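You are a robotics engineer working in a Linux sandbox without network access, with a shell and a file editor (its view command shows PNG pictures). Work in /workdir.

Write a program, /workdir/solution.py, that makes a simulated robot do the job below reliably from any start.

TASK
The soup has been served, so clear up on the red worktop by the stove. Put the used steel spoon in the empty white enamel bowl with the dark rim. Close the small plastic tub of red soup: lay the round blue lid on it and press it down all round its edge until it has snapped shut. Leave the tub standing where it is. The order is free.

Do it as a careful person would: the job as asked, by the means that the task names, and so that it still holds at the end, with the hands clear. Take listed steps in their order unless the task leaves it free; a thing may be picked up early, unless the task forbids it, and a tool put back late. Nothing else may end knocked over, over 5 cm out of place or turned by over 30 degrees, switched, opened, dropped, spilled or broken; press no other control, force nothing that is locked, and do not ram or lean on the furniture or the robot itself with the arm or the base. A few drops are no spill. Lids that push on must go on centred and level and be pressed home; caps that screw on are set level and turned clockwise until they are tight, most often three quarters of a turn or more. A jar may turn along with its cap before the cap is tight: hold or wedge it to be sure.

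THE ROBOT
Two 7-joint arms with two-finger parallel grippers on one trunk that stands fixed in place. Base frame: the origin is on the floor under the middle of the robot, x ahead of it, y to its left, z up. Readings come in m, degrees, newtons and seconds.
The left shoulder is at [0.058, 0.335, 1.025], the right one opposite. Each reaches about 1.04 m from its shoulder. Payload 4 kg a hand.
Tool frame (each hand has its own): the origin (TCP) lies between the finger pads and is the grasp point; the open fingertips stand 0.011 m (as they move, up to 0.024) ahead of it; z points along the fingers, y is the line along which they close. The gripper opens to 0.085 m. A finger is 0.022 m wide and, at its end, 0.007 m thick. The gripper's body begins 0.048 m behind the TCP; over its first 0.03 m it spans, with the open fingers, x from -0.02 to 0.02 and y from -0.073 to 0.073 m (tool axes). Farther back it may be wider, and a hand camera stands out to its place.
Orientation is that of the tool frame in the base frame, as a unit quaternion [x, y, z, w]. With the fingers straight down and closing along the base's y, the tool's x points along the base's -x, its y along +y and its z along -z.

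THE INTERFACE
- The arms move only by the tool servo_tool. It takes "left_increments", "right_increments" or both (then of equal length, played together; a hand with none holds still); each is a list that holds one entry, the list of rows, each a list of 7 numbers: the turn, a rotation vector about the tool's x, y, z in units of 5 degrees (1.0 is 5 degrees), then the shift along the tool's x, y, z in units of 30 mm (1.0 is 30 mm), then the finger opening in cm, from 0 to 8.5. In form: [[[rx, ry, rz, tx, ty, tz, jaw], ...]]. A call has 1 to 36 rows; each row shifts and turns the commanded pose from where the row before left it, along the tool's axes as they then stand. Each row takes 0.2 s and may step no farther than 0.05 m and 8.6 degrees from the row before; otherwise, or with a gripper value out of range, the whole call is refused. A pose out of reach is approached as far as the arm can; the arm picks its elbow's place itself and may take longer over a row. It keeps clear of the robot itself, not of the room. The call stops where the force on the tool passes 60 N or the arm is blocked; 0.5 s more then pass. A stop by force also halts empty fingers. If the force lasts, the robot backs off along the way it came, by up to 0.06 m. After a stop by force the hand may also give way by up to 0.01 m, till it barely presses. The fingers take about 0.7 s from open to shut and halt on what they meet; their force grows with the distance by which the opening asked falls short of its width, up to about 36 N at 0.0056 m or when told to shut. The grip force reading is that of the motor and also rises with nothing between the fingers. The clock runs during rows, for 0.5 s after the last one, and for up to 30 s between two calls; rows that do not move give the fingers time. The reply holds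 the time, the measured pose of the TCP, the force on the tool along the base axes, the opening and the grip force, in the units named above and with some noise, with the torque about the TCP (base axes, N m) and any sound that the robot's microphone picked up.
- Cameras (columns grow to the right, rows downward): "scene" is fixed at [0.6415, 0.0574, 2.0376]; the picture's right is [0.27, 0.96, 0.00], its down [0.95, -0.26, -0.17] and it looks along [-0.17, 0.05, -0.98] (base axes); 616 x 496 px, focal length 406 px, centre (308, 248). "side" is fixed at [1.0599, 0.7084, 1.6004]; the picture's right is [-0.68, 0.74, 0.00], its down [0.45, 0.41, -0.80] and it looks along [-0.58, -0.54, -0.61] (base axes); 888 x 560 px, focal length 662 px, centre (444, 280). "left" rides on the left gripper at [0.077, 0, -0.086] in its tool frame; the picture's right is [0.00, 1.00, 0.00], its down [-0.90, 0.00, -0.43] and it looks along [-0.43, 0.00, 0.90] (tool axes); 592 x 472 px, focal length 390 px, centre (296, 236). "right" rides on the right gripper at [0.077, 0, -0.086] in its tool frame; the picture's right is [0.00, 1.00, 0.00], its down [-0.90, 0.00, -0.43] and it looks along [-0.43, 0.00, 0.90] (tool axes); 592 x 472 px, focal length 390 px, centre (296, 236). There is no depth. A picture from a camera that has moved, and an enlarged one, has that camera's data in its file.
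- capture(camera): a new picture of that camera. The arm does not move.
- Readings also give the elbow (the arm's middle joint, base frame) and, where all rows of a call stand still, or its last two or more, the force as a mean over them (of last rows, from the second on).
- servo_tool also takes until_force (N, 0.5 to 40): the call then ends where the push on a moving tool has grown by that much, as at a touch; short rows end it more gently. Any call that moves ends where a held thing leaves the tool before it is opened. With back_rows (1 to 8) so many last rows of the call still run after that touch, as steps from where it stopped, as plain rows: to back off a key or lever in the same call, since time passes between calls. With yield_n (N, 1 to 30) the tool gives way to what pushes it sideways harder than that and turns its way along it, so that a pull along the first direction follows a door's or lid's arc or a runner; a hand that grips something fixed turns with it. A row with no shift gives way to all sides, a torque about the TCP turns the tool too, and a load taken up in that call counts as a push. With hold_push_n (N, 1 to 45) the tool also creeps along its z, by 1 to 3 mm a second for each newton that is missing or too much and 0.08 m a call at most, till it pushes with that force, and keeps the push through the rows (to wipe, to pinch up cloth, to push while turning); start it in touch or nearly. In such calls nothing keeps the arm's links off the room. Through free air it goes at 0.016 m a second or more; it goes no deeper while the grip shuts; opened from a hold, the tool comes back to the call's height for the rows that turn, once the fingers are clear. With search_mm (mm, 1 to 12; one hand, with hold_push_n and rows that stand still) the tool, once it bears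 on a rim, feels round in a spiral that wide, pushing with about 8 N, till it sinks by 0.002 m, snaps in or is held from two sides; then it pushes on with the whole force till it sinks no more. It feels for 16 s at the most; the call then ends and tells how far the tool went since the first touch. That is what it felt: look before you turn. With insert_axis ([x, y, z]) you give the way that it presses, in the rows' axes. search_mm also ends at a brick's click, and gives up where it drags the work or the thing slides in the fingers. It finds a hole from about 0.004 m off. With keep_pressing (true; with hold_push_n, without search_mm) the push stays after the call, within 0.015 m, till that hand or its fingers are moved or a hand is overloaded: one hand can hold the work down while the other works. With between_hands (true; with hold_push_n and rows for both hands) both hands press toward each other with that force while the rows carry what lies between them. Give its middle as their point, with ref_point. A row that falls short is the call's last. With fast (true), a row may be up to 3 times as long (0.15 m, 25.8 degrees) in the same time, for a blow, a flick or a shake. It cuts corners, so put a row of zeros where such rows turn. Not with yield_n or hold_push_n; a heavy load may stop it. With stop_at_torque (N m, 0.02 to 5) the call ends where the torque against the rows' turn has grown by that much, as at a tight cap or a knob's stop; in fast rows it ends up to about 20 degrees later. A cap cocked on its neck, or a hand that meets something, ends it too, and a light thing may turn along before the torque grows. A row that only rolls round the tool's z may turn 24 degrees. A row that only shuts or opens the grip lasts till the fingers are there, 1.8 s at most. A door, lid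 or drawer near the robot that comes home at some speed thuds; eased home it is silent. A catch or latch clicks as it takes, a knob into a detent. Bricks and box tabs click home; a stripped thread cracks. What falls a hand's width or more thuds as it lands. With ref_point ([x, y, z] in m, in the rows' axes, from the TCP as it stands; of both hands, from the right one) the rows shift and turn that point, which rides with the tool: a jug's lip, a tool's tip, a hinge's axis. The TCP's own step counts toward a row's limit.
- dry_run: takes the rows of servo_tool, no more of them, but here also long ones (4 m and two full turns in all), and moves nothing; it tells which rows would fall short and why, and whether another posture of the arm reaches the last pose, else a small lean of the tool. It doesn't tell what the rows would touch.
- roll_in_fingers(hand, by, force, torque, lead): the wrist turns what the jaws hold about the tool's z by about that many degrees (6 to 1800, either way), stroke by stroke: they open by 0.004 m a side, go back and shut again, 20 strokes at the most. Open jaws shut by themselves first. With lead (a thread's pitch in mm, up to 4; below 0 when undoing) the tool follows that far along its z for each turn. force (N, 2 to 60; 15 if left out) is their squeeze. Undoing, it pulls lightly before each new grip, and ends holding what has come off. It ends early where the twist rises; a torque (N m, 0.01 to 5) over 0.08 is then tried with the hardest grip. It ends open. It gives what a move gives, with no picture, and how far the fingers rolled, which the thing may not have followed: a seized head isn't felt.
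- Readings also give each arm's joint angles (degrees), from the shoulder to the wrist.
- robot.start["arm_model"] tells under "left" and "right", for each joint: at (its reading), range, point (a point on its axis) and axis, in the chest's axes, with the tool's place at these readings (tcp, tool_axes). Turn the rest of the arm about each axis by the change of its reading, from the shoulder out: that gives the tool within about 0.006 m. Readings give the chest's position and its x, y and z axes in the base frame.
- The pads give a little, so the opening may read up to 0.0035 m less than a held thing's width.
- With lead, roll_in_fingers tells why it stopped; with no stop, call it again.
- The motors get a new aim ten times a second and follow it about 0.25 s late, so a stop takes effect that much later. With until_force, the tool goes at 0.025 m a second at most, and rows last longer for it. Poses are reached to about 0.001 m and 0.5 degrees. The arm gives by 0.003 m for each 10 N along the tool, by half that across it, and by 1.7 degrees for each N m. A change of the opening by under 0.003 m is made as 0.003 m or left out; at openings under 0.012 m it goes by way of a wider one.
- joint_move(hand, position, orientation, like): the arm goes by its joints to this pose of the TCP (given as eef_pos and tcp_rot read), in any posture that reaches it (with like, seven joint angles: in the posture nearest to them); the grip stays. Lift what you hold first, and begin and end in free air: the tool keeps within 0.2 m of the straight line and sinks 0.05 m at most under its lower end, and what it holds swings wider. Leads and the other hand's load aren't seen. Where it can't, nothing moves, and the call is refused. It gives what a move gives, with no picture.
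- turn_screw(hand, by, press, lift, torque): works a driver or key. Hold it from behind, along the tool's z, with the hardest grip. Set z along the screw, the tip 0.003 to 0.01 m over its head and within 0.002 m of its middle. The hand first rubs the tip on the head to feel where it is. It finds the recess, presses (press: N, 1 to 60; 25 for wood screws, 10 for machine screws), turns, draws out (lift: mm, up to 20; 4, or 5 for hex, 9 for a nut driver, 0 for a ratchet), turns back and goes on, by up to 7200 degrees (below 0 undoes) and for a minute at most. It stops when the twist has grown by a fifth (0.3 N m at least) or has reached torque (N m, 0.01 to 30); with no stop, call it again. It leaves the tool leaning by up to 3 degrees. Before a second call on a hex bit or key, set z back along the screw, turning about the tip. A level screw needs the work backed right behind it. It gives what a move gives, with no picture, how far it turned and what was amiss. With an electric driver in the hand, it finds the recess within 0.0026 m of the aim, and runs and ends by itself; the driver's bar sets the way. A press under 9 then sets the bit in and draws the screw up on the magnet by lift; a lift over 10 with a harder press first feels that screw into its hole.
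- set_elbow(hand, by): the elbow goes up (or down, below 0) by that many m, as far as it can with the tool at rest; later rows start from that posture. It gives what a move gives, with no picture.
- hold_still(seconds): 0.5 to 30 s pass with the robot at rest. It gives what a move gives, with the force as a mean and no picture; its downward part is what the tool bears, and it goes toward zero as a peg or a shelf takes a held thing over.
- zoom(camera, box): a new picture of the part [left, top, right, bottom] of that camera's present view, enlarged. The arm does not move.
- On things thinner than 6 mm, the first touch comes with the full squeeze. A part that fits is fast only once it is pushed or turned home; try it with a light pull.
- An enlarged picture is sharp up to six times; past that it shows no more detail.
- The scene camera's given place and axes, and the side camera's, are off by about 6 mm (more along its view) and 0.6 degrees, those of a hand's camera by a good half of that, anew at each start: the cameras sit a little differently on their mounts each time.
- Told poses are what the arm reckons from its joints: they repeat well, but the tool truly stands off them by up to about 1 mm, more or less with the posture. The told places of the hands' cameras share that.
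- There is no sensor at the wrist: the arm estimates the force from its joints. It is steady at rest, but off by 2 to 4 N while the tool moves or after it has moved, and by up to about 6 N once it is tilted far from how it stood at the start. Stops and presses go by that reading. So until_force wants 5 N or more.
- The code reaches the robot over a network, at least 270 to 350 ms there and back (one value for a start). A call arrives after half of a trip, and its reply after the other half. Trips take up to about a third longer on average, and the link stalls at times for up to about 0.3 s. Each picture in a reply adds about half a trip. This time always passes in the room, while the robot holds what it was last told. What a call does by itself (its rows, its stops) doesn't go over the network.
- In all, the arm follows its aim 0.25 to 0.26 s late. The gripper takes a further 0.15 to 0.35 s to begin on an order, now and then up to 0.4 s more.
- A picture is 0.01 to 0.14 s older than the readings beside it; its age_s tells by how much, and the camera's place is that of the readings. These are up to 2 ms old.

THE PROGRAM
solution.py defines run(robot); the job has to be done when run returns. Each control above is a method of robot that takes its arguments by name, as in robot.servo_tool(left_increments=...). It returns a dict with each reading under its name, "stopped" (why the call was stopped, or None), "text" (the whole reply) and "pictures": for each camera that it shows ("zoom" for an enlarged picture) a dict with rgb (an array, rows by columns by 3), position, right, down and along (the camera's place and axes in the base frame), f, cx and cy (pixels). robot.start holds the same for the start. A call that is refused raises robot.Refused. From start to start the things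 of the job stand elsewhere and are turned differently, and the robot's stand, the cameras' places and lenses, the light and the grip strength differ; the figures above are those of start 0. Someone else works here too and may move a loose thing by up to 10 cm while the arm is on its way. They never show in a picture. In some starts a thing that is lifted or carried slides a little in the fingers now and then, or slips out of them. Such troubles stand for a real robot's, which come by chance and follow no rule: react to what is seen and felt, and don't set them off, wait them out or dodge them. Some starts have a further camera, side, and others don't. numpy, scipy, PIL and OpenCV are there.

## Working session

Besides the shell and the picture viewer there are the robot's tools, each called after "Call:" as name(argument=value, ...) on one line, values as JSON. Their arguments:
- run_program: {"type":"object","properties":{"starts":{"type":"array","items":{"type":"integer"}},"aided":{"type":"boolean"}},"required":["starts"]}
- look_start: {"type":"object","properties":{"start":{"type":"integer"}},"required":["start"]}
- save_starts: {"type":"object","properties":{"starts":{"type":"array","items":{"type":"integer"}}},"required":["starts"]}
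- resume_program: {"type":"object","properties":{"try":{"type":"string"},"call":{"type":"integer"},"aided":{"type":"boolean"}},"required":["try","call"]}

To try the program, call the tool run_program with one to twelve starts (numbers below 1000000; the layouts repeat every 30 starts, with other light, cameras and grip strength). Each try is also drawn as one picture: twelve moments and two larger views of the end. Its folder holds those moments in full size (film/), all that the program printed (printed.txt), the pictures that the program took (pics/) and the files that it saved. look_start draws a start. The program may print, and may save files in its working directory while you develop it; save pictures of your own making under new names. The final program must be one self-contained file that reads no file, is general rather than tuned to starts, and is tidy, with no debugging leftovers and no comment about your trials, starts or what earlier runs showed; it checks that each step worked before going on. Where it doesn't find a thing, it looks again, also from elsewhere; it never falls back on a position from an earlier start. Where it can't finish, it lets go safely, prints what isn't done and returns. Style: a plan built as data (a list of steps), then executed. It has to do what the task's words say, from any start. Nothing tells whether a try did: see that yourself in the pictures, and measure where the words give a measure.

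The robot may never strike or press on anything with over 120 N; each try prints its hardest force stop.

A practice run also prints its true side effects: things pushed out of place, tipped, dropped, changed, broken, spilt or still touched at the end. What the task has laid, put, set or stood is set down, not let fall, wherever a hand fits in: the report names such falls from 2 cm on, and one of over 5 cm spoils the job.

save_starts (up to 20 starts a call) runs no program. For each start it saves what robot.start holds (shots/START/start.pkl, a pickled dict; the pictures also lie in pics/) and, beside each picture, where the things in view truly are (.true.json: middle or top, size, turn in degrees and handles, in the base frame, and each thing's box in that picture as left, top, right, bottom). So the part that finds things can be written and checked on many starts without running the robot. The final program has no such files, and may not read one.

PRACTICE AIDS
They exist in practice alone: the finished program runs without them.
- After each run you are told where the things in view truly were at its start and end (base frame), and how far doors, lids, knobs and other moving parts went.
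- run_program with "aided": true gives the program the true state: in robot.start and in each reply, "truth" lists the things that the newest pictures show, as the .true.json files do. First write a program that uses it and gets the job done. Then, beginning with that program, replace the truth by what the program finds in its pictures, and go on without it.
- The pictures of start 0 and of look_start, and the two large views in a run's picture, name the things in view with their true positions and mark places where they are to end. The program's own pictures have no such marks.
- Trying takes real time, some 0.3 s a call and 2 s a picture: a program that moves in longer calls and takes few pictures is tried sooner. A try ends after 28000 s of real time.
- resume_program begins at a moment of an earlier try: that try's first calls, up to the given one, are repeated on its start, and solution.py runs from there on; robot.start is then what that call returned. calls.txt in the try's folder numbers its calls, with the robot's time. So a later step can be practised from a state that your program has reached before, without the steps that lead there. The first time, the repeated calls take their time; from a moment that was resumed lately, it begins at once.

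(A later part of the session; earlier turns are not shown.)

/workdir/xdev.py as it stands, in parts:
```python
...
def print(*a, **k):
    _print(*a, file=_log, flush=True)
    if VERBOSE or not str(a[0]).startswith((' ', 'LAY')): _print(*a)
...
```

Call:
run_program(starts=[217,218,219,220,221,222,223,224,225,226,227,228])

```text
start 217: the program ran to its end; ended at 343 s after 147 calls; force stops 0; side effects: none; picture: runs/062_start217/film.png
truly, at the start (base frame, m): spoon middle [0.685, 0.094, 0.914], turned 57.0 degrees; enamel bowl middle [0.9, -0.06, 0.953], turned 46.0 degrees; soup tub middle [0.745, -0.235, 0.945], turned -77.0 degrees; soup tub lid middle [0.628, -0.091, 0.915], turned -135.0 degrees
truly, at the end (base frame, m): spoon middle [0.87, -0.06, 0.966], turned 0.0 degrees; enamel bowl middle [0.9, -0.06, 0.953], turned 46.0 degrees; soup tub middle [0.748, -0.23, 0.945], turned -77.0 degrees
truly, parts that move: stove-side top drawer slides from 0 (shut) to 410 (open) mm: 0 at the start, 0 to 0 on the way, 0 at the end; front right burner knob turns from 0 (shut) to 170 (open) degrees: 0 at the start, 0 to 0 on the way, 0 at the end; back right burner knob turns from 0 (shut) to 170 (open) degrees: 0 at the start, 0 to 0 on the way, 0 at the end; stove-side second drawer slides from 0 (shut) to 410 (open) mm: 0 at the start, 0 to 0 on the way, 0 at the end; hood light switch turns from -12 (shut) to 12 (open) degrees: -12 at the start, -12 to -12 on the way, -12 at the end; end wall cabinet door turns from 0 (shut) to 95 (open) degrees: 0 at the start, 0 to 0 on the way, 0 at the end
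Now: put the spoon in the bowl.
Now: lay the lid on the tub.
Now: centre the lid.
Now: press the lid shut all round.
Done: put the spoon in the bowl.
Done: lay the lid on the tub.
Done: centre the lid.
Done: press the lid shut all round.

start 218: the program ran to its end; ended at 295 s after 131 calls; force stops 0; side effects: none; picture: runs/062_start218/film.png
truly, at the start (base frame, m): spoon middle [0.751, 0.12, 0.914], turned 24.0 degrees; enamel bowl middle [0.878, -0.008, 0.953], turned -135.0 degrees; soup tub middle [0.793, -0.171, 0.945], turned 26.0 degrees; soup tub lid middle [0.605, -0.068, 0.915], turned -135.0 degrees
truly, at the end (base frame, m): spoon middle [0.849, 0.0, 0.965], turned 4.0 degrees; enamel bowl middle [0.878, -0.008, 0.953], turned -135.0 degrees; soup tub middle [0.793, -0.171, 0.945], turned 26.0 degrees
truly, parts that move: front right burner knob turns from 0 (shut) to 170 (open) degrees: 0 at the start, 0 to 0 on the way, 0 at the end; stove-side top drawer slides from 0 (shut) to 410 (open) mm: 0 at the start, 0 to 0 on the way, 0 at the end; back right burner knob turns from 0 (shut) to 170 (open) degrees: 0 at the start, 0 to 0 on the way, 0 at the end; stove-side second drawer slides from 0 (shut) to 410 (open) mm: 0 at the start, 0 to 0 on the way, 0 at the end
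Now: put the spoon in the bowl.
Now: lay the lid on the tub.
Now: press the lid shut all round.
Done: put the spoon in the bowl.
Done: lay the lid on the tub.
Done: centre the lid.
Done: press the lid shut all round.

start 219: the program ran to its end; ended at 352 s after 151 calls; force stops 0; side effects: none; picture: runs/062_start219/film.png
truly, at the start (base frame, m): spoon middle [0.687, 0.092, 0.914], turned 20.0 degrees; enamel bowl middle [0.877, -0.052, 0.953], turned 89.0 degrees; soup tub middle [0.731, -0.181, 0.945], turned 39.0 degrees; soup tub lid middle [0.631, -0.094, 0.915], turned -135.0 degrees
truly, at the end (base frame, m): spoon middle [0.85, -0.048, 0.965], turned 3.0 degrees; enamel bowl middle [0.877, -0.052, 0.953], turned 89.0 degrees; soup tub middle [0.732, -0.18, 0.945], turned 39.0 degrees; soup tub lid middle [0.732, -0.18, 0.978], turned -135.0 degrees
truly, parts that move: stove-side top drawer slides from 0 (shut) to 410 (open) mm: 0 at the start, 0 to 0 on the way, 0 at the end; front right burner knob turns from 0 (shut) to 170 (open) degrees: 0 at the start, 0 to 0 on the way, 0 at the end; back right burner knob turns from 0 (shut) to 170 (open) degrees: 0 at the start, 0 to 0 on the way, 0 at the end; stove-side second drawer slides from 0 (shut) to 410 (open) mm: 0 at the start, 0 to 0 on the way, 0 at the end
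Now: put the spoon in the bowl.
Now: lay the lid on the tub.
That did not work: the lid has slipped in the fingers.
Now: lay the lid on the tub.
Now: press the lid shut all round.
Done: put the spoon in the bowl.
Done: lay the lid on the tub.
Done: centre the lid.
Done: press the lid shut all round.

start 220: the program ran to its end; ended at 342 s after 144 calls; force stops 0; side effects: none; picture: runs/062_start220/film.png
truly, at the start (base frame, m): spoon middle [0.767, 0.076, 0.914], turned 22.0 degrees; enamel bowl middle [0.933, -0.037, 0.953], turned -115.0 degrees; soup tub middle [0.811, -0.201, 0.945], turned 16.0 degrees; soup tub lid middle [0.691, -0.083, 0.915], turned -135.0 degrees
truly, at the end (base frame, m): spoon middle [0.902, -0.037, 0.966], turned 0.0 degrees; enamel bowl middle [0.933, -0.037, 0.953], turned -115.0 degrees; soup tub middle [0.813, -0.197, 0.945], turned 16.0 degrees
truly, parts that move: stove-side top drawer slides from 0 (shut) to 410 (open) mm: 0 at the start, 0 to 0 on the way, 0 at the end; stove-side second drawer slides from 0 (shut) to 410 (open) mm: 0 at the start, 0 to 0 on the way, 0 at the end; back right burner knob turns from 0 (shut) to 170 (open) degrees: 0 at the start, 0 to 0 on the way, 0 at the end
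Now: put the spoon in the bowl.
Now: lay the lid on the tub.
Now: centre the lid.
Now: press the lid shut all round.
Done: put the spoon in the bowl.
Done: lay the lid on the tub.
Done: centre the lid.
Done: press the lid shut all round.

start 221: the program ran to its end; ended at 311 s after 129 calls; force stops 0; side effects: none; picture: runs/062_start221/film.png
truly, at the start (base frame, m): spoon middle [0.728, 0.135, 0.914], turned -141.0 degrees; enamel bowl middle [0.894, 0.019, 0.953], turned -146.0 degrees; soup tub middle [0.731, -0.157, 0.945], turned 131.0 degrees; soup tub lid middle [0.617, -0.008, 0.915], turned -135.0 degrees
truly, at the end (base frame, m): spoon middle [0.867, 0.015, 0.964], turned 0.0 degrees; enamel bowl middle [0.894, 0.019, 0.953], turned -146.0 degrees; soup tub middle [0.732, -0.156, 0.945], turned 131.0 degrees
truly, parts that move: front right burner knob turns from 0 (shut) to 170 (open) degrees: 0 at the start, 0 to 0 on the way, 0 at the end; stove-side top drawer slides from 0 (shut) to 410 (open) mm: 0 at the start, 0 to 0 on the way, 0 at the end; back right burner knob turns from 0 (shut) to 170 (open) degrees: 0 at the start, 0 to 0 on the way, 0 at the end; stove-side second drawer slides from 0 (shut) to 410 (open) mm: 0 at the start, 0 to 0 on the way, 0 at the end; end wall cabinet door turns from 0 (shut) to 95 (open) degrees: 0 at the start, 0 to 0 on the way, 0 at the end
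Now: put the spoon in the bowl.
Now: lay the lid on the tub.
Now: press the lid shut all round.
Done: put the spoon in the bowl.
Done: lay the lid on the tub.
Done: centre the lid.
Done: press the lid shut all round.

start 222: the program ran to its end; ended at 295 s after 129 calls; force stops 0; side effects: none; picture: runs/062_start222/film.png
truly, at the start (base frame, m): spoon middle [0.753, 0.047, 0.914], turned -51.0 degrees; enamel bowl middle [0.925, -0.055, 0.953], turned -135.0 degrees; soup tub middle [0.744, -0.212, 0.945], turned -141.0 degrees; soup tub lid middle [0.653, -0.115, 0.915], turned -135.0 degrees
truly, at the end (base frame, m): spoon middle [0.893, -0.053, 0.966], turned 0.0 degrees; enamel bowl middle [0.925, -0.055, 0.953], turned -135.0 degrees; soup tub middle [0.744, -0.212, 0.945], turned -141.0 degrees
truly, parts that move: front right burner knob turns from 0 (shut) to 170 (open) degrees: 0 at the start, 0 to 0 on the way, 0 at the end; stove-side top drawer slides from 0 (shut) to 410 (open) mm: 0 at the start, 0 to 0 on the way, 0 at the end; back right burner knob turns from 0 (shut) to 170 (open) degrees: 0 at the start, 0 to 0 on the way, 0 at the end; stove-side second drawer slides from 0 (shut) to 410 (open) mm: 0 at the start, 0 to 0 on the way, 0 at the end; end wall cabinet door turns from 0 (shut) to 95 (open) degrees: 0 at the start, 0 to 0 on the way, 0 at the end
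Now: put the spoon in the bowl.
Now: lay the lid on the tub.
Now: press the lid shut all round.
Done: put the spoon in the bowl.
Done: lay the lid on the tub.
Done: centre the lid.
Done: press the lid shut all round.

start 223: the program ran to its end; ended at 335 s after 144 calls; force stops 0; side effects: none; picture: runs/062_start223/film.png
truly, at the start (base frame, m): spoon middle [0.758, 0.115, 0.914], turned 47.0 degrees; enamel bowl middle [0.878, -0.02, 0.953], turned -34.0 degrees; soup tub middle [0.697, -0.211, 0.945], turned -79.0 degrees; soup tub lid middle [0.56, -0.076, 0.915], turned -135.0 degrees
truly, at the end (base frame, m): spoon middle [0.847, -0.019, 0.966], turned -1.0 degrees; enamel bowl middle [0.878, -0.02, 0.953], turned -34.0 degrees; soup tub middle [0.7, -0.208, 0.945], turned -78.0 degrees
truly, parts that move: front right burner knob turns from 0 (shut) to 170 (open) degrees: 0 at the start, 0 to 0 on the way, 0 at the end; stove-side top drawer slides from 0 (shut) to 410 (open) mm: 0 at the start, 0 to 0 on the way, 0 at the end; back right burner knob turns from 0 (shut) to 170 (open) degrees: 0 at the start, 0 to 0 on the way, 0 at the end; stove-side second drawer slides from 0 (shut) to 410 (open) mm: 0 at the start, 0 to 0 on the way, 0 at the end; hood light switch turns from -12 (shut) to 12 (open) degrees: -12 at the start, -12 to -12 on the way, -12 at the end
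Now: put the spoon in the bowl.
Now: lay the lid on the tub.
Now: centre the lid.
Now: press the lid shut all round.
Done: put the spoon in the bowl.
Done: lay the lid on the tub.
Done: centre the lid.
Done: press the lid shut all round.

start 224: the program ran to its end; ended at 370 s after 152 calls; force stops 0; side effects: none; picture: runs/062_start224/film.png
truly, at the start (base frame, m): spoon middle [0.74, 0.1, 0.914], turned -121.0 degrees; enamel bowl middle [0.846, -0.051, 0.953], turned 135.0 degrees; soup tub middle [0.685, -0.165, 0.945], turned -15.0 degrees; soup tub lid middle [0.559, -0.078, 0.915], turned -135.0 degrees
truly, at the end (base frame, m): spoon middle [0.814, -0.052, 0.967], turned 0.0 degrees; enamel bowl middle [0.846, -0.051, 0.953], turned 135.0 degrees; soup tub middle [0.686, -0.164, 0.945], turned -15.0 degrees; soup tub lid middle [0.686, -0.164, 0.978], turned -139.0 degrees
truly, parts that move: stove-side top drawer slides from 0 (shut) to 410 (open) mm: 0 at the start, 0 to 0 on the way, 0 at the end; front right burner knob turns from 0 (shut) to 170 (open) degrees: 0 at the start, 0 to 0 on the way, 0 at the end; back right burner knob turns from 0 (shut) to 170 (open) degrees: 0 at the start, 0 to 0 on the way, 0 at the end; stove-side second drawer slides from 0 (shut) to 410 (open) mm: 0 at the start, 0 to 0 on the way, 0 at the end
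Now: put the spoon in the bowl.
Now: lay the lid on the tub.
That did not work: the lid has slipped in the fingers.
Now: lay the lid on the tub.
Now: press the lid shut all round.
Done: put the spoon in the bowl.
Done: lay the lid on the tub.
Done: centre the lid.
Done: press the lid shut all round.

start 225: the program ran to its end; ended at 301 s after 129 calls; force stops 0; side effects: none; picture: runs/062_start225/film.png
truly, at the start (base frame, m): spoon middle [0.797, 0.083, 0.914], turned -30.0 degrees; enamel bowl middle [0.943, -0.087, 0.953], turned 59.0 degrees; soup tub middle [0.805, -0.24, 0.945], turned -85.0 degrees; soup tub lid middle [0.66, -0.123, 0.915], turned -135.0 degrees
truly, at the end (base frame, m): spoon middle [0.914, -0.077, 0.966], turned -20.0 degrees; enamel bowl middle [0.943, -0.087, 0.953], turned 59.0 degrees; soup tub middle [0.806, -0.24, 0.945], turned -85.0 degrees
truly, parts that move: front right burner knob turns from 0 (shut) to 170 (open) degrees: 0 at the start, 0 to 0 on the way, 0 at the end; stove-side top drawer slides from 0 (shut) to 410 (open) mm: 0 at the start, 0 to 0 on the way, 0 at the end; back right burner knob turns from 0 (shut) to 170 (open) degrees: 0 at the start, 0 to 0 on the way, 0 at the end; stove-side second drawer slides from 0 (shut) to 410 (open) mm: 0 at the start, 0 to 0 on the way, 0 at the end; end wall cabinet door turns from 0 (shut) to 95 (open) degrees: 0 at the start, 0 to 0 on the way, 0 at the end
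Now: put the spoon in the bowl.
Now: lay the lid on the tub.
Now: press the lid shut all round.
Done: put the spoon in the bowl.
Done: lay the lid on the tub.
Done: centre the lid.
Done: press the lid shut all round.

start 226: the program ran to its end; ended at 353 s after 146 calls; force stops 0; side effects: none; picture: runs/062_start226/film.png
truly, at the start (base frame, m): spoon middle [0.737, 0.086, 0.914], turned 18.0 degrees; enamel bowl middle [0.838, -0.039, 0.953], turned -135.0 degrees; soup tub middle [0.764, -0.18, 0.945], turned -40.0 degrees; soup tub lid middle [0.566, -0.099, 0.915], turned -135.0 degrees
truly, at the end (base frame, m): spoon middle [0.808, -0.04, 0.966], turned -1.0 degrees; enamel bowl middle [0.838, -0.039, 0.953], turned -135.0 degrees; soup tub middle [0.766, -0.18, 0.945], turned -40.0 degrees
truly, parts that move: front right burner knob turns from 0 (shut) to 170 (open) degrees: 0 at the start, 0 to 0 on the way, 0 at the end; stove-side top drawer slides from 0 (shut) to 410 (open) mm: 0 at the start, 0 to 0 on the way, 0 at the end; back right burner knob turns from 0 (shut) to 170 (open) degrees: 0 at the start, 0 to 0 on the way, 0 at the end; stove-side second drawer slides from 0 (shut) to 410 (open) mm: 0 at the start, 0 to 0 on the way, 0 at the end
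Now: put the spoon in the bowl.
Now: lay the lid on the tub.
Now: centre the lid.
Now: press the lid shut all round.
Done: put the spoon in the bowl.
Done: lay the lid on the tub.
Done: centre the lid.
Done: press the lid shut all round.

start 227: the program ran to its end; ended at 363 s after 161 calls; force stops 0; side effects: none; picture: runs/062_start227/film.png
truly, at the start (base frame, m): spoon middle [0.603, 0.13, 0.914], turned 169.0 degrees; enamel bowl middle [0.757, -0.028, 0.953], turned -135.0 degrees; soup tub middle [0.601, -0.182, 0.945], turned 162.0 degrees; soup tub lid middle [0.484, -0.088, 0.915], turned -135.0 degrees
truly, at the end (base frame, m): spoon middle [0.726, -0.015, 0.967], turned -20.0 degrees; enamel bowl middle [0.757, -0.028, 0.953], turned -135.0 degrees; soup tub middle [0.602, -0.181, 0.945], turned 162.0 degrees
truly, parts that move: front right burner knob turns from 0 (shut) to 170 (open) degrees: 0 at the start, 0 to 0 on the way, 0 at the end; back right burner knob turns from 0 (shut) to 170 (open) degrees: 0 at the start, 0 to 0 on the way, 0 at the end; stove-side top drawer slides from 0 (shut) to 410 (open) mm: 0 at the start, 0 to 0 on the way, 0 at the end; stove-side second drawer slides from 0 (shut) to 410 (open) mm: 0 at the start, 0 to 0 on the way, 0 at the end; end wall cabinet door turns from 0 (shut) to 95 (open) degrees: 0 at the start, 0 to 0 on the way, 0 at the end
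Now: put the spoon in the bowl.
That did not work: the spoon is no longer where it was.
Now: put the spoon in the bowl.
Now: lay the lid on the tub.
Now: centre the lid.
Now: press the lid shut all round.
Done: put the spoon in the bowl.
Done: lay the lid on the tub.
Done: centre the lid.
Done: press the lid shut all round.

start 228: the program ran to its end; ended at 373 s after 161 calls; force stops 0; side effects: none; picture: runs/062_start228/film.png
truly, at the start (base frame, m): spoon middle [0.648, 0.072, 0.914], turned -147.0 degrees; enamel bowl middle [0.799, 0.009, 0.953], turned 26.0 degrees; soup tub middle [0.653, -0.159, 0.945], turned -151.0 degrees; soup tub lid middle [0.524, -0.042, 0.915], turned -135.0 degrees
truly, at the end (base frame, m): spoon middle [0.767, 0.009, 0.967], turned 0.0 degrees; enamel bowl middle [0.799, 0.009, 0.953], turned 26.0 degrees; soup tub middle [0.654, -0.158, 0.945], turned -150.0 degrees; soup tub lid middle [0.654, -0.158, 0.978], turned -143.0 degrees
truly, parts that move: stove-side top drawer slides from 0 (shut) to 410 (open) mm: 0 at the start, 0 to 0 on the way, 0 at the end; front right burner knob turns from 0 (shut) to 170 (open) degrees: 0 at the start, 0 to 0 on the way, 0 at the end; back right burner knob turns from 0 (shut) to 170 (open) degrees: 0 at the start, 0 to 0 on the way, 0 at the end; stove-side second drawer slides from 0 (shut) to 410 (open) mm: 0 at the start, 0 to 0 on the way, 0 at the end
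Now: put the spoon in the bowl.
That did not work: the spoon is no longer where it was.
Now: put the spoon in the bowl.
Now: lay the lid on the tub.
Now: press the lid shut all round.
Done: put the spoon in the bowl.
Done: lay the lid on the tub.
Done: centre the lid.
Done: press the lid shut all round.
```

```bash
cd /workdir; cat > ends.py <<'EOF'
import sys, glob, cv2, numpy as np
ims=[]
for d in sorted(glob.glob('runs/%s_*'%sys.argv[1])):
    im=cv2.imread(d+'/film.png')[660:980,170:570].copy()
    cv2.putText(im,d.split('start')[1],(4,22),0,0.7,(0,255,255),2); ims.append(im)
while len(ims)%4: ims.append(0*ims[0])
cv2.imwrite('tmp/ends.png',np.vstack([np.hstack(ims[i:i+4]) for i in range(0,len(ims),4)]))
EOF
python3 ends.py 062; grep -h -o "heard.*" runs/06[0-2]*/log.txt | sort | uniq -c | sort -rn | head; for d in runs/062*; do echo $d $(grep -n "heard" $d/log.txt | sed -E 's/.*#([0-9]+) .*F (\[[^]]*\]).*(heard.{0,30}).*/#\1 \2 \3/'); done; tail -48 runs/062_start218/log.txt | cut -c1-210
```

```text
     11 heard: snap stopped in row 24 (right hand): the force on the tool changed by as much as was asked; the
      7 heard: snap stopped in row 25 (right hand): the force on the tool changed by as much as was asked; the
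      4 heard: snap stopped in row 23 (right hand): the force on the tool changed by as much as was asked; the
      4 heard: snap stopped in row 22 (right hand): the force on the tool changed by as much as was asked; the
      3 heard: snap stopped in row 21 (right hand): the force on the tool changed by as much as was asked; the
      2 heard: snap stopped in row 26 (right hand): the force on the tool changed by as much as was asked; the
      1 heard: snap stopped in row 27 (right hand): the force on the tool changed by as much as was asked; the
      1 heard: snap stopped in row 20 (right hand): the force on the tool changed by as much as was asked; the
      1 heard: snap
runs/062_start217 #116 [-0.9, 1.9, 1.7] heard: snap stopped in row 24 (righ
runs/062_start218 #100 [-4.1, -0.7, 2.7] heard: snap stopped in row 25 (righ
runs/062_start219 #120 [-1.2, 3.2, 3.0] heard: snap stopped in row 24 (righ
runs/062_start220 #113 [-3.5, -0.4, 2.1] heard: snap stopped in row 25 (righ
runs/062_start221 #98 [-2.1, -1.6, 6.1] heard: snap stopped in row 23 (righ
runs/062_start222 #98 [-2.5, -0.5, 5.1] heard: snap stopped in row 24 (righ
runs/062_start223 #113 [-1.0, 0.5, 3.1] heard: snap stopped in row 22 (righ
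runs/062_start224 #121 [-2.1, 0.5, 2.1] heard: snap stopped in row 22 (righ
runs/062_start225 #98 [-1.3, 2.9, 4.9] heard: snap stopped in row 25 (righ
runs/062_start226 #115 [0.4, -0.6, 4.2] heard: snap stopped in row 24 (righ
runs/062_start227 #130 [-2.8, 0.0, 4.1] heard: snap stopped in row 20 (righ
runs/062_start228 #130 [-0.3, 0.1, 4.9] heard: snap stopped in row 21 (righ
  #101 servo_tool r t=239 [0.789, -0.1709, 1.0169] F [-3.1, -1.2, -1.4] gap 0.0851 G 0.0 [ 27  45   1  60  45  55 -77]
  #102 servo_tool r t=240 [0.7806, -0.1664, 1.0273] F [-0.8, -2.5, -1.8] gap 0.0851 G 0.1 [ 28  44   1  61  45  56 -77]
  #103 servo_tool r t=242 [0.7808, -0.1665, 1.0266] F [-1.0, -0.9, -1.0] gap 0.0 G 28.1 [ 28  44   1  61  45  56 -77]
  #104 servo_tool r t=244 [0.8253, -0.166, 1.0148] F [-1.8, 0.1, -1.1] gap 0.0 G 27.7 [ 25  51   0  49  43  59 -71]
  #105 servo_tool r t=246 [0.8257, -0.166, 1.008] F [-2.8, -1.3, 0.8] gap 0.0 G 24.6 [ 26  51   1  50  43  57 -72] stopped in row 8 (right hand): the force on the tool changed by as much as was asked; the 
  #106 servo_tool r t=248 [0.8252, -0.1657, 1.0154] F [-2.9, -0.8, -1.9] gap 0.0 G 28.6 [ 26  51   1  49  42  59 -71]
  #107 servo_tool r t=249 [0.8114, -0.1355, 1.0158] F [-0.9, -1.5, -0.8] gap 0.0 G 27.7 [ 29  51   1  48  42  61 -73]
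  #108 servo_tool r t=252 [0.8127, -0.1346, 1.0081] F [-4.1, -0.4, 0.1] gap 0.0 G 24.9 [ 29  52   2  49  42  60 -74] stopped in row 9 (right hand): the force on the tool changed by as much as was asked; the 
  #109 servo_tool r t=253 [0.8119, -0.1353, 1.0148] F [-2.8, -0.8, -0.8] gap 0.0 G 28.0 [ 29  51   2  49  42  60 -74]
  #110 servo_tool r t=254 [0.7806, -0.1219, 1.0151] F [-2.9, -0.9, -0.7] gap 0.0 G 27.7 [ 32  48   3  55  43  59 -77]
  #111 servo_tool r t=257 [0.7811, -0.1223, 1.0081] F [-1.8, -1.8, 0.7] gap 0.0 G 25.2 [ 32  48   3  56  43  58 -78] stopped in row 8 (right hand): the force on the tool changed by as much as was asked; the 
  #112 servo_tool r t=258 [0.7806, -0.1223, 1.0156] F [-1.8, -0.9, -0.8] gap 0.0 G 28.4 [ 32  48   3  56  43  59 -78]
  #113 servo_tool r t=259 [0.7495, -0.1354, 1.015] F [-3.7, -0.6, -0.4] gap 0.0 G 27.6 [ 33  43   4  66  45  55 -82]
  #114 servo_tool r t=262 [0.7495, -0.1351, 1.008] F [-2.5, -0.3, -0.1] gap 0.0 G 25.4 [ 34  43   5  66  44  55 -82] stopped in row 8 (right hand): the force on the tool changed by as much as was asked; the 
  #115 servo_tool r t=263 [0.7497, -0.1353, 1.0152] F [-3.0, -1.1, -2.2] gap 0.0 G 28.4 [ 34  43   5  65  44  56 -82]
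  #116 servo_tool r t=264 [0.7365, -0.1662, 1.0159] F [-2.2, 0.8, -0.6] gap 0.0 G 28.3 [ 32  39   6  72  45  52 -83]
  #117 servo_tool r t=267 [0.7365, -0.1661, 1.008] F [-2.1, -0.6, 2.7] gap 0.0 G 24.7 [ 33  40   6  74  46  50 -84] stopped in row 7 (right hand): the force on the tool changed by as much as was asked; the 
  #118 servo_tool r t=268 [0.7368, -0.1666, 1.0151] F [-1.7, -0.7, -1.0] gap 0.0 G 28.4 [ 32  39   6  73  45  51 -83]
  #119 servo_tool r t=269 [0.7493, -0.1967, 1.0149] F [-2.7, 0.5, -2.2] gap 0.0 G 28.2 [ 29  39   6  73  45  49 -80]
  #120 servo_tool r t=272 [0.7497, -0.1972, 1.0081] F [-3.0, -1.2, 1.9] gap 0.0 G 24.8 [ 29  39   6  74  45  48 -81] stopped in row 7 (right hand): the force on the tool changed by as much as was asked; the 
  #121 servo_tool r t=273 [0.7494, -0.1968, 1.0155] F [-3.4, -0.7, -2.0] gap 0.0 G 28.1 [ 29  39   6  73  45  49 -80]
  #122 servo_tool r t=274 [0.7814, -0.2101, 1.015] F [-0.6, -0.5, -1.1] gap 0.0 G 27.5 [ 26  42   5  67  43  49 -76]
  #123 servo_tool r t=276 [0.7808, -0.2101, 1.008] F [-3.1, 0.1, 1.4] gap 0.0 G 25.2 [ 26  42   6  68  43  48 -77] stopped in row 7 (right hand): the force on the tool changed by as much as was asked; the 
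  #124 servo_tool r t=278 [0.7806, -0.2099, 1.0154] F [-3.6, 0.0, -0.7] gap 0.0 G 28.0 [ 26  42   6  68  43  49 -76]
  #125 servo_tool r t=279 [0.8115, -0.1971, 1.0149] F [-3.2, -1.4, -1.0] gap 0.0 G 28.4 [ 25  47   4  58  41  53 -72]
  #126 servo_tool r t=282 [0.8119, -0.1971, 1.0082] F [-3.5, -1.6, 2.1] gap 0.0 G 24.7 [ 25  47   5  58  41  52 -73] stopped in row 8 (right hand): the force on the tool changed by as much as was asked; the 
  #127 servo_tool r t=283 [0.8121, -0.1974, 1.015] F [-1.1, 0.0, -1.7] gap 0.0 G 28.0 [ 25  47   5  57  40  53 -72]
  #128 servo_tool r t=286 [0.5706, -0.0135, 1.1595] F [-2.2, -1.6, -2.5] gap 0.0 G 29.0 [ 56  31   5  60  42  82 -85]
  #129 joint_move r t=291 [0.2997, -0.4796, 1.2002] F [-1.6, -0.9, -0.3] gap 0.0 G 28.3 [ 67 -44  35  95  36 102 -22]
  #130 joint_move l t=294 [0.5518, 0.146, 1.2945] F [0.1, 2.3, -1.2] gap 0.0851 G 0.0 [-10   6 -17  71 -26  68  40]
  #131 capture left 
    fit_worktop -> (Worktop(corner=array([ 0.4291, -0.0139,  0.91  ]), azimuth=np.float64(-44.91811659950423)), 0.981)
    fit_round -> ([ 0.8794 -0.007   0.994 ], 0.678)
    find_bowl -> [ 0.8794 -0.007   0.994 ]
    fit_spoon -> (Spoon(centre=array([ 0.9766, -0.1563,  0.91  ]), azimuth=np.float64(191.0243344308109)), 0.357)
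    find_handle -> [0.7769 0.0002 1.0201]
    fit_round -> ([ 0.8195 -0.2178  0.92  ], 0.333)
    fit_round -> ([ 0.8354 -0.2117  0.92  ], 0.300)
    fit_round -> ([ 0.7971 -0.1727  0.92  ], 0.033)
    fit_round -> ([ 0.9138 -0.0657  0.92  ], 0.144)
    fit_tilted_lid -> ([ 0.7905 -0.1672  0.9851], [ 0.0064 -0.0323  0.9995], 1.000)
    find_lid -> ([ 0.7905 -0.1672  0.9851], [ 0.0064 -0.0323  0.9995])
    fit_round -> ([ 0.7904 -0.1668  0.98  ], 0.551)
    find_tub_under -> [ 0.7904 -0.1668  0.98  ]
Done: put the spoon in the bowl.
Done: lay the lid on the tub.
Done: centre the lid.
Done: press the lid shut all round.
```

View /workdir/tmp/ends.png

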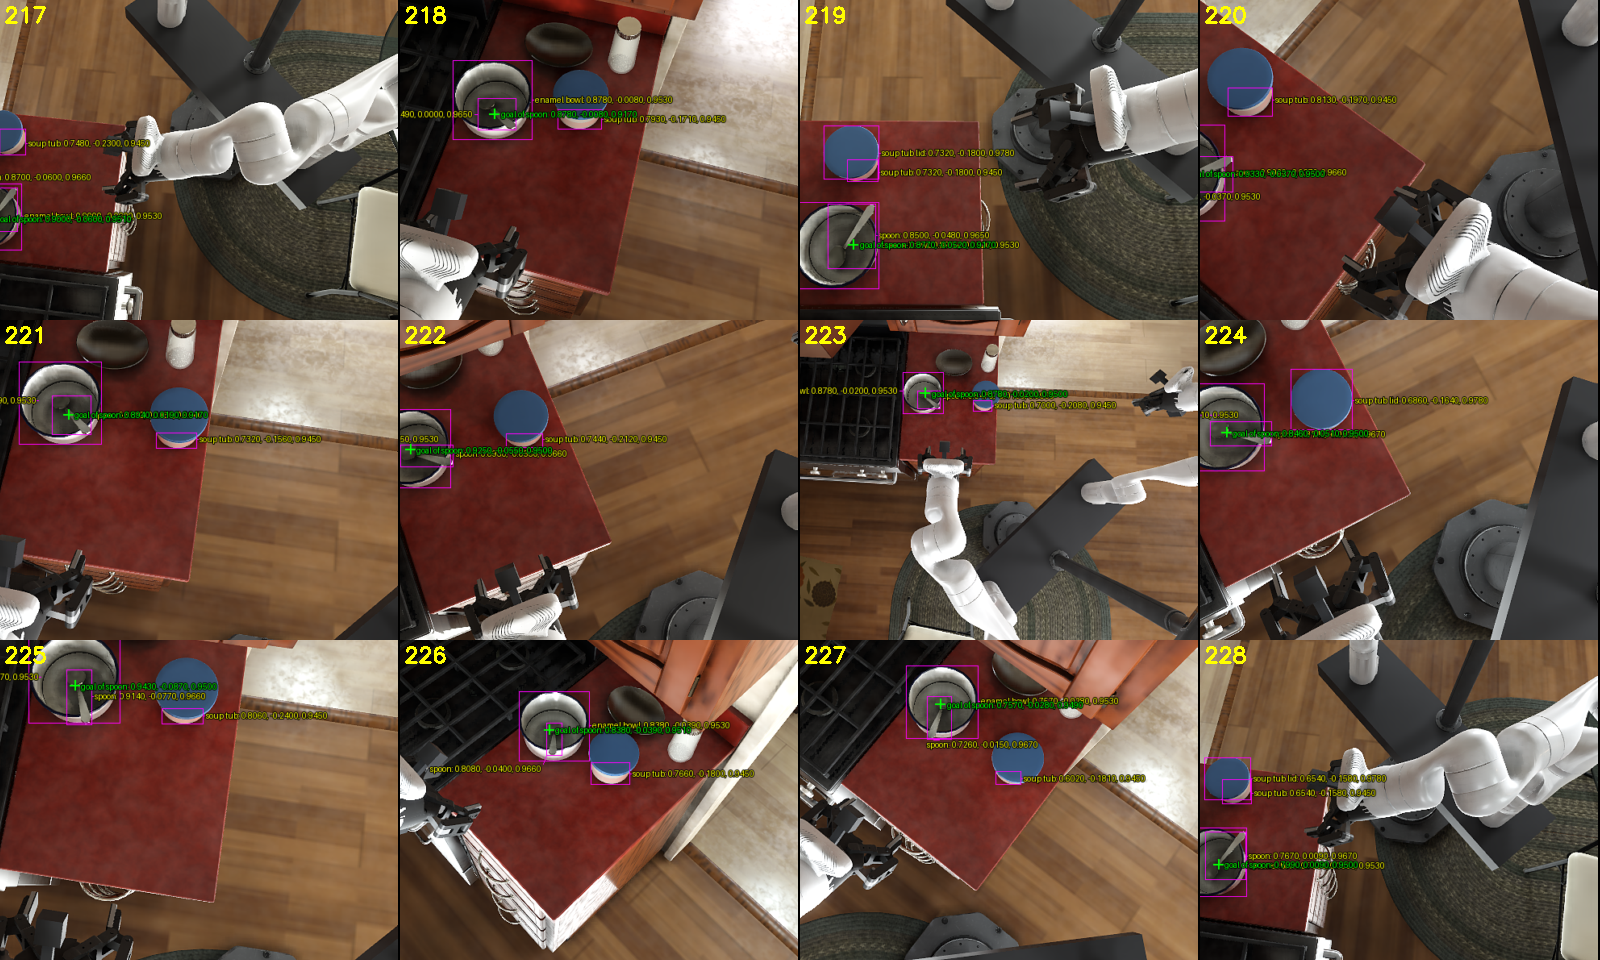

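```bash
cd /workdir; cat parts/*.py > tmp/final.py; python3 -m pyflakes tmp/final.py 2>&1 | head; awk 'length>125{print FILENAME": "FNR": "length}' tmp/final.py; python3 - <<'EOF'
import ast, re, collections
src=open('/workdir/tmp/final.py').read(); t=ast.parse(src)
names=collections.Counter(re.findall(r'[A-Za-z_][A-Za-z_0-9]*',src))
for n in ast.walk(t):
    if isinstance(n,(ast.FunctionDef,ast.ClassDef)) and names[n.name]<2: print('unused def',n.name)
    if isinstance(n,ast.FunctionDef):
        st={x.id for x in ast.walk(n) if isinstance(x,ast.Name) and isinstance(x.ctx,ast.Store)}|{a.arg for a in n.args.args}
        ld={x.id for x in ast.walk(n) if isinstance(x,ast.Name) and isinstance(x.ctx,ast.Load)}
        if st-ld-{'_','self'}: print('unused local',n.name,st-ld-{'_','self'})
for n in t.body:
    if isinstance(n,ast.Assign):
        for x in ast.walk(n.targets[0]):
            if isinstance(x,ast.Name) and names[x.id]<2: print('unused const',x.id)
print(len(src.splitlines()))
EOF
grep -n -i "trial\|start [0-9]\|debug\|earlier\|open(" tmp/final.py
```

```text
python3.13: No module named pyflakes
unused def run
1476
```

Call:
run_program(starts=[229,230,231,232,233,234,235,236,237,238,239,240])

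```text
start 229: the program ran to its end; ended at 372 s after 163 calls; force stops 0; side effects: none; picture: runs/063_start229/film.png
truly, at the start (base frame, m): spoon middle [0.776, 0.135, 0.914], turned 170.0 degrees; enamel bowl middle [0.95, -0.013, 0.953], turned -41.0 degrees; soup tub middle [0.83, -0.242, 0.945], turned 118.0 degrees
truly, at the end (base frame, m): spoon middle [0.917, -0.015, 0.967], turned 0.0 degrees; enamel bowl middle [0.95, -0.013, 0.953], turned -42.0 degrees; soup tub middle [0.836, -0.239, 0.945], turned 117.0 degrees
truly, parts that move: front right burner knob turns from 0 (shut) to 170 (open) degrees: 0 at the start, 0 to 0 on the way, 0 at the end; stove-side top drawer slides from 0 (shut) to 410 (open) mm: 0 at the start, 0 to 0 on the way, 0 at the end; back right burner knob turns from 0 (shut) to 170 (open) degrees: 0 at the start, 0 to 0 on the way, 0 at the end; stove-side second drawer slides from 0 (shut) to 410 (open) mm: 0 at the start, 0 to 0 on the way, 0 at the end; end wall cabinet door turns from 0 (shut) to 95 (open) degrees: 0 at the start, 0 to 0 on the way, 0 at the end
Now: put the spoon in the bowl.
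Now: lay the lid on the tub.
Now: centre the lid.
Now: press the lid shut all round.
Done: put the spoon in the bowl.
Done: lay the lid on the tub.
Done: centre the lid.
Done: press the lid shut all round.

start 230: the program ran to its end; ended at 339 s after 145 calls; force stops 0; side effects: none; picture: runs/063_start230/film.png
truly, at the start (base frame, m): spoon middle [0.658, 0.107, 0.914], turned -172.0 degrees; enamel bowl middle [0.846, 0.046, 0.953], turned -134.0 degrees; soup tub middle [0.682, -0.133, 0.945], turned -103.0 degrees; soup tub lid middle [0.527, -0.039, 0.915], turned -135.0 degrees
truly, at the end (base frame, m): spoon middle [0.817, 0.047, 0.965], turned 0.0 degrees; enamel bowl middle [0.846, 0.046, 0.953], turned -134.0 degrees; soup tub middle [0.683, -0.13, 0.945], turned -102.0 degrees; soup tub lid middle [0.683, -0.13, 0.978], turned -145.0 degrees
truly, parts that move: front right burner knob turns from 0 (shut) to 170 (open) degrees: 0 at the start, 0 to 0 on the way, 0 at the end; stove-side top drawer slides from 0 (shut) to 410 (open) mm: 0 at the start, 0 to 0 on the way, 0 at the end; back right burner knob turns from 0 (shut) to 170 (open) degrees: 0 at the start, 0 to 0 on the way, 0 at the end; stove-side second drawer slides from 0 (shut) to 410 (open) mm: 0 at the start, 0 to 0 on the way, 0 at the end
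Now: put the spoon in the bowl.
Now: lay the lid on the tub.
Now: centre the lid.
Now: press the lid shut all round.
Done: put the spoon in the bowl.
Done: lay the lid on the tub.
Done: centre the lid.
Done: press the lid shut all round.

start 231: the program ran to its end; ended at 377 s after 157 calls; force stops 0; side effects: none; picture: runs/063_start231/film.png
truly, at the start (base frame, m): spoon middle [0.725, 0.058, 0.914], turned 8.0 degrees; enamel bowl middle [0.896, -0.026, 0.953], turned -135.0 degrees; soup tub middle [0.769, -0.141, 0.945], turned -127.0 degrees; soup tub lid middle [0.624, -0.086, 0.915], turned -135.0 degrees
truly, at the end (base frame, m): spoon middle [0.863, -0.027, 0.967], turned -1.0 degrees; enamel bowl middle [0.896, -0.026, 0.953], turned -135.0 degrees; soup tub middle [0.771, -0.136, 0.945], turned -127.0 degrees; soup tub lid middle [0.771, -0.136, 0.978], turned -133.0 degrees
truly, parts that move: stove-side top drawer slides from 0 (shut) to 410 (open) mm: 0 at the start, 0 to 0 on the way, 0 at the end; front right burner knob turns from 0 (shut) to 170 (open) degrees: 0 at the start, 0 to 0 on the way, 0 at the end; back right burner knob turns from 0 (shut) to 170 (open) degrees: 0 at the start, 0 to 0 on the way, 0 at the end; stove-side second drawer slides from 0 (shut) to 410 (open) mm: 0 at the start, 0 to 0 on the way, 0 at the end
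Now: put the spoon in the bowl.
That did not work: the spoon is no longer where it was.
Now: put the spoon in the bowl.
Now: lay the lid on the tub.
Now: centre the lid.
Now: press the lid shut all round.
Done: put the spoon in the bowl.
Done: lay the lid on the tub.
Done: centre the lid.
Done: press the lid shut all round.

start 232: the program ran to its end; ended at 414 s after 180 calls; force stops 0; side effects: none; picture: runs/063_start232/film.png
truly, at the start (base frame, m): spoon middle [0.754, 0.075, 0.914], turned -166.0 degrees; enamel bowl middle [0.923, -0.054, 0.953], turned -135.0 degrees; soup tub middle [0.759, -0.269, 0.945], turned 159.0 degrees; soup tub lid middle [0.651, -0.114, 0.915], turned -135.0 degrees
truly, at the end (base frame, m): spoon middle [0.891, -0.054, 0.967], turned -1.0 degrees; enamel bowl middle [0.923, -0.054, 0.953], turned -135.0 degrees; soup tub middle [0.761, -0.263, 0.945], turned 159.0 degrees
truly, parts that move: stove-side top drawer slides from 0 (shut) to 410 (open) mm: 0 at the start, 0 to 0 on the way, 0 at the end; front right burner knob turns from 0 (shut) to 170 (open) degrees: 0 at the start, 0 to 0 on the way, 0 at the end; back right burner knob turns from 0 (shut) to 170 (open) degrees: 0 at the start, 0 to 0 on the way, 0 at the end; stove-side second drawer slides from 0 (shut) to 410 (open) mm: 0 at the start, 0 to 0 on the way, 0 at the end; end wall cabinet door turns from 0 (shut) to 95 (open) degrees: 0 at the start, 0 to 0 on the way, 0 at the end
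Now: put the spoon in the bowl.
That did not work: the fingers missed the spoon.
Now: put the spoon in the bowl.
Now: lay the lid on the tub.
Now: centre the lid.
Now: press the lid shut all round.
Done: put the spoon in the bowl.
Done: lay the lid on the tub.
Done: centre the lid.
Done: press the lid shut all round.

start 233: the program ran to its end; ended at 353 s after 150 calls; force stops 0; side effects: none; picture: runs/063_start233/film.png
truly, at the start (base frame, m): spoon middle [0.759, 0.138, 0.914], turned -95.0 degrees; enamel bowl middle [0.967, -0.07, 0.953], turned 41.0 degrees; soup tub middle [0.779, -0.254, 0.945], turned -66.0 degrees
truly, at the end (base frame, m): spoon middle [0.936, -0.059, 0.967], turned -20.0 degrees; enamel bowl middle [0.967, -0.07, 0.953], turned 41.0 degrees; soup tub middle [0.78, -0.253, 0.945], turned -66.0 degrees; soup tub lid middle [0.78, -0.253, 0.978], turned -137.0 degrees; stove-side top drawer middle [0.761, -0.05, 0.768], slid to 0.0 (shut 0.0, open 0.41)
truly, parts that move: front right burner knob turns from 0 (shut) to 170 (open) degrees: 0 at the start, 0 to 0 on the way, 0 at the end; stove-side top drawer slides from 0 (shut) to 410 (open) mm: 0 at the start, 0 to 0 on the way, 0 at the end; back right burner knob turns from 0 (shut) to 170 (open) degrees: 0 at the start, 0 to 0 on the way, 0 at the end; stove-side second drawer slides from 0 (shut) to 410 (open) mm: 0 at the start, 0 to 0 on the way, 0 at the end
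Now: put the spoon in the bowl.
Now: lay the lid on the tub.
Now: press the lid shut all round.
Done: put the spoon in the bowl.
Done: lay the lid on the tub.
Done: centre the lid.
Done: press the lid shut all round.

start 234: the program ran to its end; ended at 412 s after 178 calls; force stops 0; side effects: none; picture: runs/063_start234/film.png
truly, at the start (base frame, m): spoon middle [0.724, 0.129, 0.914], turned 43.0 degrees; enamel bowl middle [0.933, -0.046, 0.953], turned 138.0 degrees; soup tub middle [0.74, -0.228, 0.945], turned -101.0 degrees; soup tub lid middle [0.624, -0.086, 0.915], turned -135.0 degrees
truly, at the end (base frame, m): spoon middle [0.905, -0.042, 0.965], turned 2.0 degrees; enamel bowl middle [0.933, -0.046, 0.953], turned 138.0 degrees; soup tub middle [0.742, -0.225, 0.945], turned -101.0 degrees
truly, parts that move: front right burner knob turns from 0 (shut) to 170 (open) degrees: 0 at the start, 0 to 0 on the way, 0 at the end; stove-side top drawer slides from 0 (shut) to 410 (open) mm: 0 at the start, 0 to 0 on the way, 0 at the end; back right burner knob turns from 0 (shut) to 170 (open) degrees: 0 at the start, 0 to 0 on the way, 0 at the end; stove-side second drawer slides from 0 (shut) to 410 (open) mm: 0 at the start, 0 to 0 on the way, 0 at the end; end wall cabinet door turns from 0 (shut) to 95 (open) degrees: 0 at the start, 0 to 0 on the way, 0 at the end
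Now: put the spoon in the bowl.
That did not work: the fingers missed the spoon.
Now: put the spoon in the bowl.
Now: lay the lid on the tub.
Now: centre the lid.
Now: press the lid shut all round.
Done: put the spoon in the bowl.
Done: lay the lid on the tub.
Done: centre the lid.
Done: press the lid shut all round.

start 235: the program ran to its end; ended at 308 s after 129 calls; force stops 0; side effects: none; picture: runs/063_start235/film.png
truly, at the start (base frame, m): spoon middle [0.846, 0.038, 0.914], turned 22.0 degrees; enamel bowl middle [0.942, -0.072, 0.953], turned -135.0 degrees; soup tub middle [0.813, -0.235, 0.945], turned -77.0 degrees; soup tub lid middle [0.67, -0.132, 0.915], turned -135.0 degrees
truly, at the end (base frame, m): spoon middle [0.912, -0.061, 0.967], turned -20.0 degrees; enamel bowl middle [0.942, -0.072, 0.953], turned -135.0 degrees; soup tub middle [0.813, -0.236, 0.945], turned -77.0 degrees
truly, parts that move: stove-side top drawer slides from 0 (shut) to 410 (open) mm: 0 at the start, 0 to 0 on the way, 0 at the end; front right burner knob turns from 0 (shut) to 170 (open) degrees: 0 at the start, 0 to 0 on the way, 0 at the end; stove-side second drawer slides from 0 (shut) to 410 (open) mm: 0 at the start, 0 to 0 on the way, 0 at the end; back right burner knob turns from 0 (shut) to 170 (open) degrees: 0 at the start, 0 to 0 on the way, 0 at the end; end wall cabinet door turns from 0 (shut) to 95 (open) degrees: 0 at the start, 0 to 0 on the way, 0 at the end
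Now: put the spoon in the bowl.
Now: lay the lid on the tub.
Now: press the lid shut all round.
Done: put the spoon in the bowl.
Done: lay the lid on the tub.
Done: centre the lid.
Done: press the lid shut all round.

start 236: the program ran to its end; ended at 340 s after 146 calls; force stops 0; side effects: none; picture: runs/063_start236/film.png
truly, at the start (base frame, m): spoon middle [0.725, 0.11, 0.914], turned -103.0 degrees; enamel bowl middle [0.882, -0.013, 0.953], turned -135.0 degrees; soup tub middle [0.805, -0.176, 0.945], turned 57.0 degrees; soup tub lid middle [0.61, -0.073, 0.915], turned -135.0 degrees
truly, at the end (base frame, m): spoon middle [0.861, -0.005, 0.965], turned 6.0 degrees; enamel bowl middle [0.891, -0.01, 0.953], turned -137.0 degrees; soup tub middle [0.811, -0.17, 0.945], turned 57.0 degrees
truly, parts that move: front right burner knob turns from 0 (shut) to 170 (open) degrees: 0 at the start, 0 to 0 on the way, 0 at the end; stove-side top drawer slides from 0 (shut) to 410 (open) mm: 0 at the start, 0 to 0 on the way, 0 at the end; back right burner knob turns from 0 (shut) to 170 (open) degrees: 0 at the start, 0 to 0 on the way, 0 at the end; stove-side second drawer slides from 0 (shut) to 410 (open) mm: 0 at the start, 0 to 0 on the way, 0 at the end; hood light switch turns from -12 (shut) to 12 (open) degrees: -12 at the start, -12 to -12 on the way, -12 at the end
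Now: put the spoon in the bowl.
Now: lay the lid on the tub.
Now: centre the lid.
Now: press the lid shut all round.
Done: put the spoon in the bowl.
Done: lay the lid on the tub.
Done: centre the lid.
Done: press the lid shut all round.

start 237: the program ran to its end; ended at 330 s after 144 calls; force stops 0; side effects: none; picture: runs/063_start237/film.png
truly, at the start (base frame, m): spoon middle [0.648, 0.076, 0.914], turned 35.0 degrees; enamel bowl middle [0.794, -0.029, 0.953], turned 114.0 degrees; soup tub middle [0.689, -0.255, 0.945], turned -145.0 degrees; soup tub lid middle [0.604, -0.137, 0.915], turned -135.0 degrees
truly, at the end (base frame, m): spoon middle [0.762, -0.019, 0.967], turned -20.0 degrees; enamel bowl middle [0.794, -0.029, 0.953], turned 114.0 degrees; soup tub middle [0.692, -0.253, 0.945], turned -145.0 degrees
truly, parts that move: front right burner knob turns from 0 (shut) to 170 (open) degrees: 0 at the start, 0 to 0 on the way, 0 at the end; stove-side top drawer slides from 0 (shut) to 410 (open) mm: 0 at the start, 0 to 0 on the way, 0 at the end; back right burner knob turns from 0 (shut) to 170 (open) degrees: 0 at the start, 0 to 0 on the way, 0 at the end; stove-side second drawer slides from 0 (shut) to 410 (open) mm: 0 at the start, 0 to 0 on the way, 0 at the end; end wall cabinet door turns from 0 (shut) to 95 (open) degrees: 0 at the start, 0 to 0 on the way, 0 at the end
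Now: put the spoon in the bowl.
Now: lay the lid on the tub.
Now: centre the lid.
Now: press the lid shut all round.
Done: put the spoon in the bowl.
Done: lay the lid on the tub.
Done: centre the lid.
Done: press the lid shut all round.

start 238: the program ran to its end; ended at 366 s after 163 calls; force stops 0; side effects: none; picture: runs/063_start238/film.png
truly, at the start (base frame, m): spoon middle [0.678, 0.12, 0.914], turned -138.0 degrees; enamel bowl middle [0.837, -0.012, 0.953], turned -135.0 degrees; soup tub middle [0.684, -0.175, 0.945], turned -44.0 degrees; soup tub lid middle [0.564, -0.072, 0.915], turned -135.0 degrees
truly, at the end (base frame, m): spoon middle [0.805, -0.013, 0.966], turned 0.0 degrees; enamel bowl middle [0.837, -0.012, 0.953], turned -135.0 degrees; soup tub middle [0.685, -0.175, 0.945], turned -44.0 degrees; spice jar middle [0.819, -0.228, 1.422], turned -137.0 degrees; soup tub lid middle [0.685, -0.175, 0.978], turned -136.0 degrees
truly, parts that move: front right burner knob turns from 0 (shut) to 170 (open) degrees: 0 at the start, 0 to 0 on the way, 0 at the end; stove-side top drawer slides from 0 (shut) to 410 (open) mm: 0 at the start, 0 to 0 on the way, 0 at the end; back right burner knob turns from 0 (shut) to 170 (open) degrees: 0 at the start, 0 to 0 on the way, 0 at the end; stove-side second drawer slides from 0 (shut) to 410 (open) mm: 0 at the start, 0 to 0 on the way, 0 at the end
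Now: put the spoon in the bowl.
That did not work: the fingers missed the spoon.
Now: put the spoon in the bowl.
Now: lay the lid on the tub.
Now: press the lid shut all round.
Done: put the spoon in the bowl.
Done: lay the lid on the tub.
Done: centre the lid.
Done: press the lid shut all round.

start 239: the program ran to its end; ended at 310 s after 133 calls; force stops 0; side effects: none; picture: runs/063_start239/film.png
truly, at the start (base frame, m): spoon middle [0.792, 0.054, 0.914], turned -137.0 degrees; enamel bowl middle [0.972, -0.031, 0.953], turned -135.0 degrees; soup tub middle [0.844, -0.129, 0.945], turned -45.0 degrees; soup tub lid middle [0.699, -0.091, 0.915], turned -135.0 degrees
truly, at the end (base frame, m): spoon middle [0.954, -0.019, 0.965], turned -15.0 degrees; enamel bowl middle [0.98, -0.031, 0.953], turned -136.0 degrees; soup tub middle [0.847, -0.127, 0.945], turned -46.0 degrees
truly, parts that move: stove-side top drawer slides from 0 (shut) to 410 (open) mm: 0 at the start, 0 to 0 on the way, 0 at the end; front right burner knob turns from 0 (shut) to 170 (open) degrees: 0 at the start, 0 to 0 on the way, 0 at the end; back right burner knob turns from 0 (shut) to 170 (open) degrees: 0 at the start, 0 to 0 on the way, 0 at the end; stove-side second drawer slides from 0 (shut) to 410 (open) mm: 0 at the start, 0 to 0 on the way, 0 at the end
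Now: put the spoon in the bowl.
Now: lay the lid on the tub.
Now: press the lid shut all round.
Done: put the spoon in the bowl.
Done: lay the lid on the tub.
Done: centre the lid.
Done: press the lid shut all round.

start 240: the program ran to its end; ended at 384 s after 168 calls; force stops 0; side effects: none; picture: runs/063_start240/film.png
truly, at the start (base frame, m): spoon middle [0.765, 0.171, 0.914], turned 73.0 degrees; enamel bowl middle [0.849, 0.031, 0.953], turned -49.0 degrees; soup tub middle [0.765, -0.14, 0.945], turned -85.0 degrees; soup tub lid middle [0.597, -0.04, 0.915], turned -135.0 degrees
truly, at the end (base frame, m): spoon middle [0.821, 0.031, 0.965], turned 1.0 degrees; enamel bowl middle [0.849, 0.031, 0.953], turned -49.0 degrees; soup tub middle [0.766, -0.14, 0.945], turned -85.0 degrees; soup tub lid middle [0.766, -0.14, 0.978], turned -140.0 degrees
truly, parts that move: front right burner knob turns from 0 (shut) to 170 (open) degrees: 0 at the start, 0 to 0 on the way, 0 at the end; stove-side top drawer slides from 0 (shut) to 410 (open) mm: 0 at the start, 0 to 0 on the way, 0 at the end; back right burner knob turns from 0 (shut) to 170 (open) degrees: 0 at the start, 0 to 0 on the way, 0 at the end; stove-side second drawer slides from 0 (shut) to 410 (open) mm: 0 at the start, 0 to 0 on the way, 0 at the end
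Now: put the spoon in the bowl.
Now: lay the lid on the tub.
That did not work: the lid has slipped in the fingers.
Now: lay the lid on the tub.
Now: press the lid shut all round.
Done: put the spoon in the bowl.
Done: lay the lid on the tub.
Done: centre the lid.
Done: press the lid shut all round.
```

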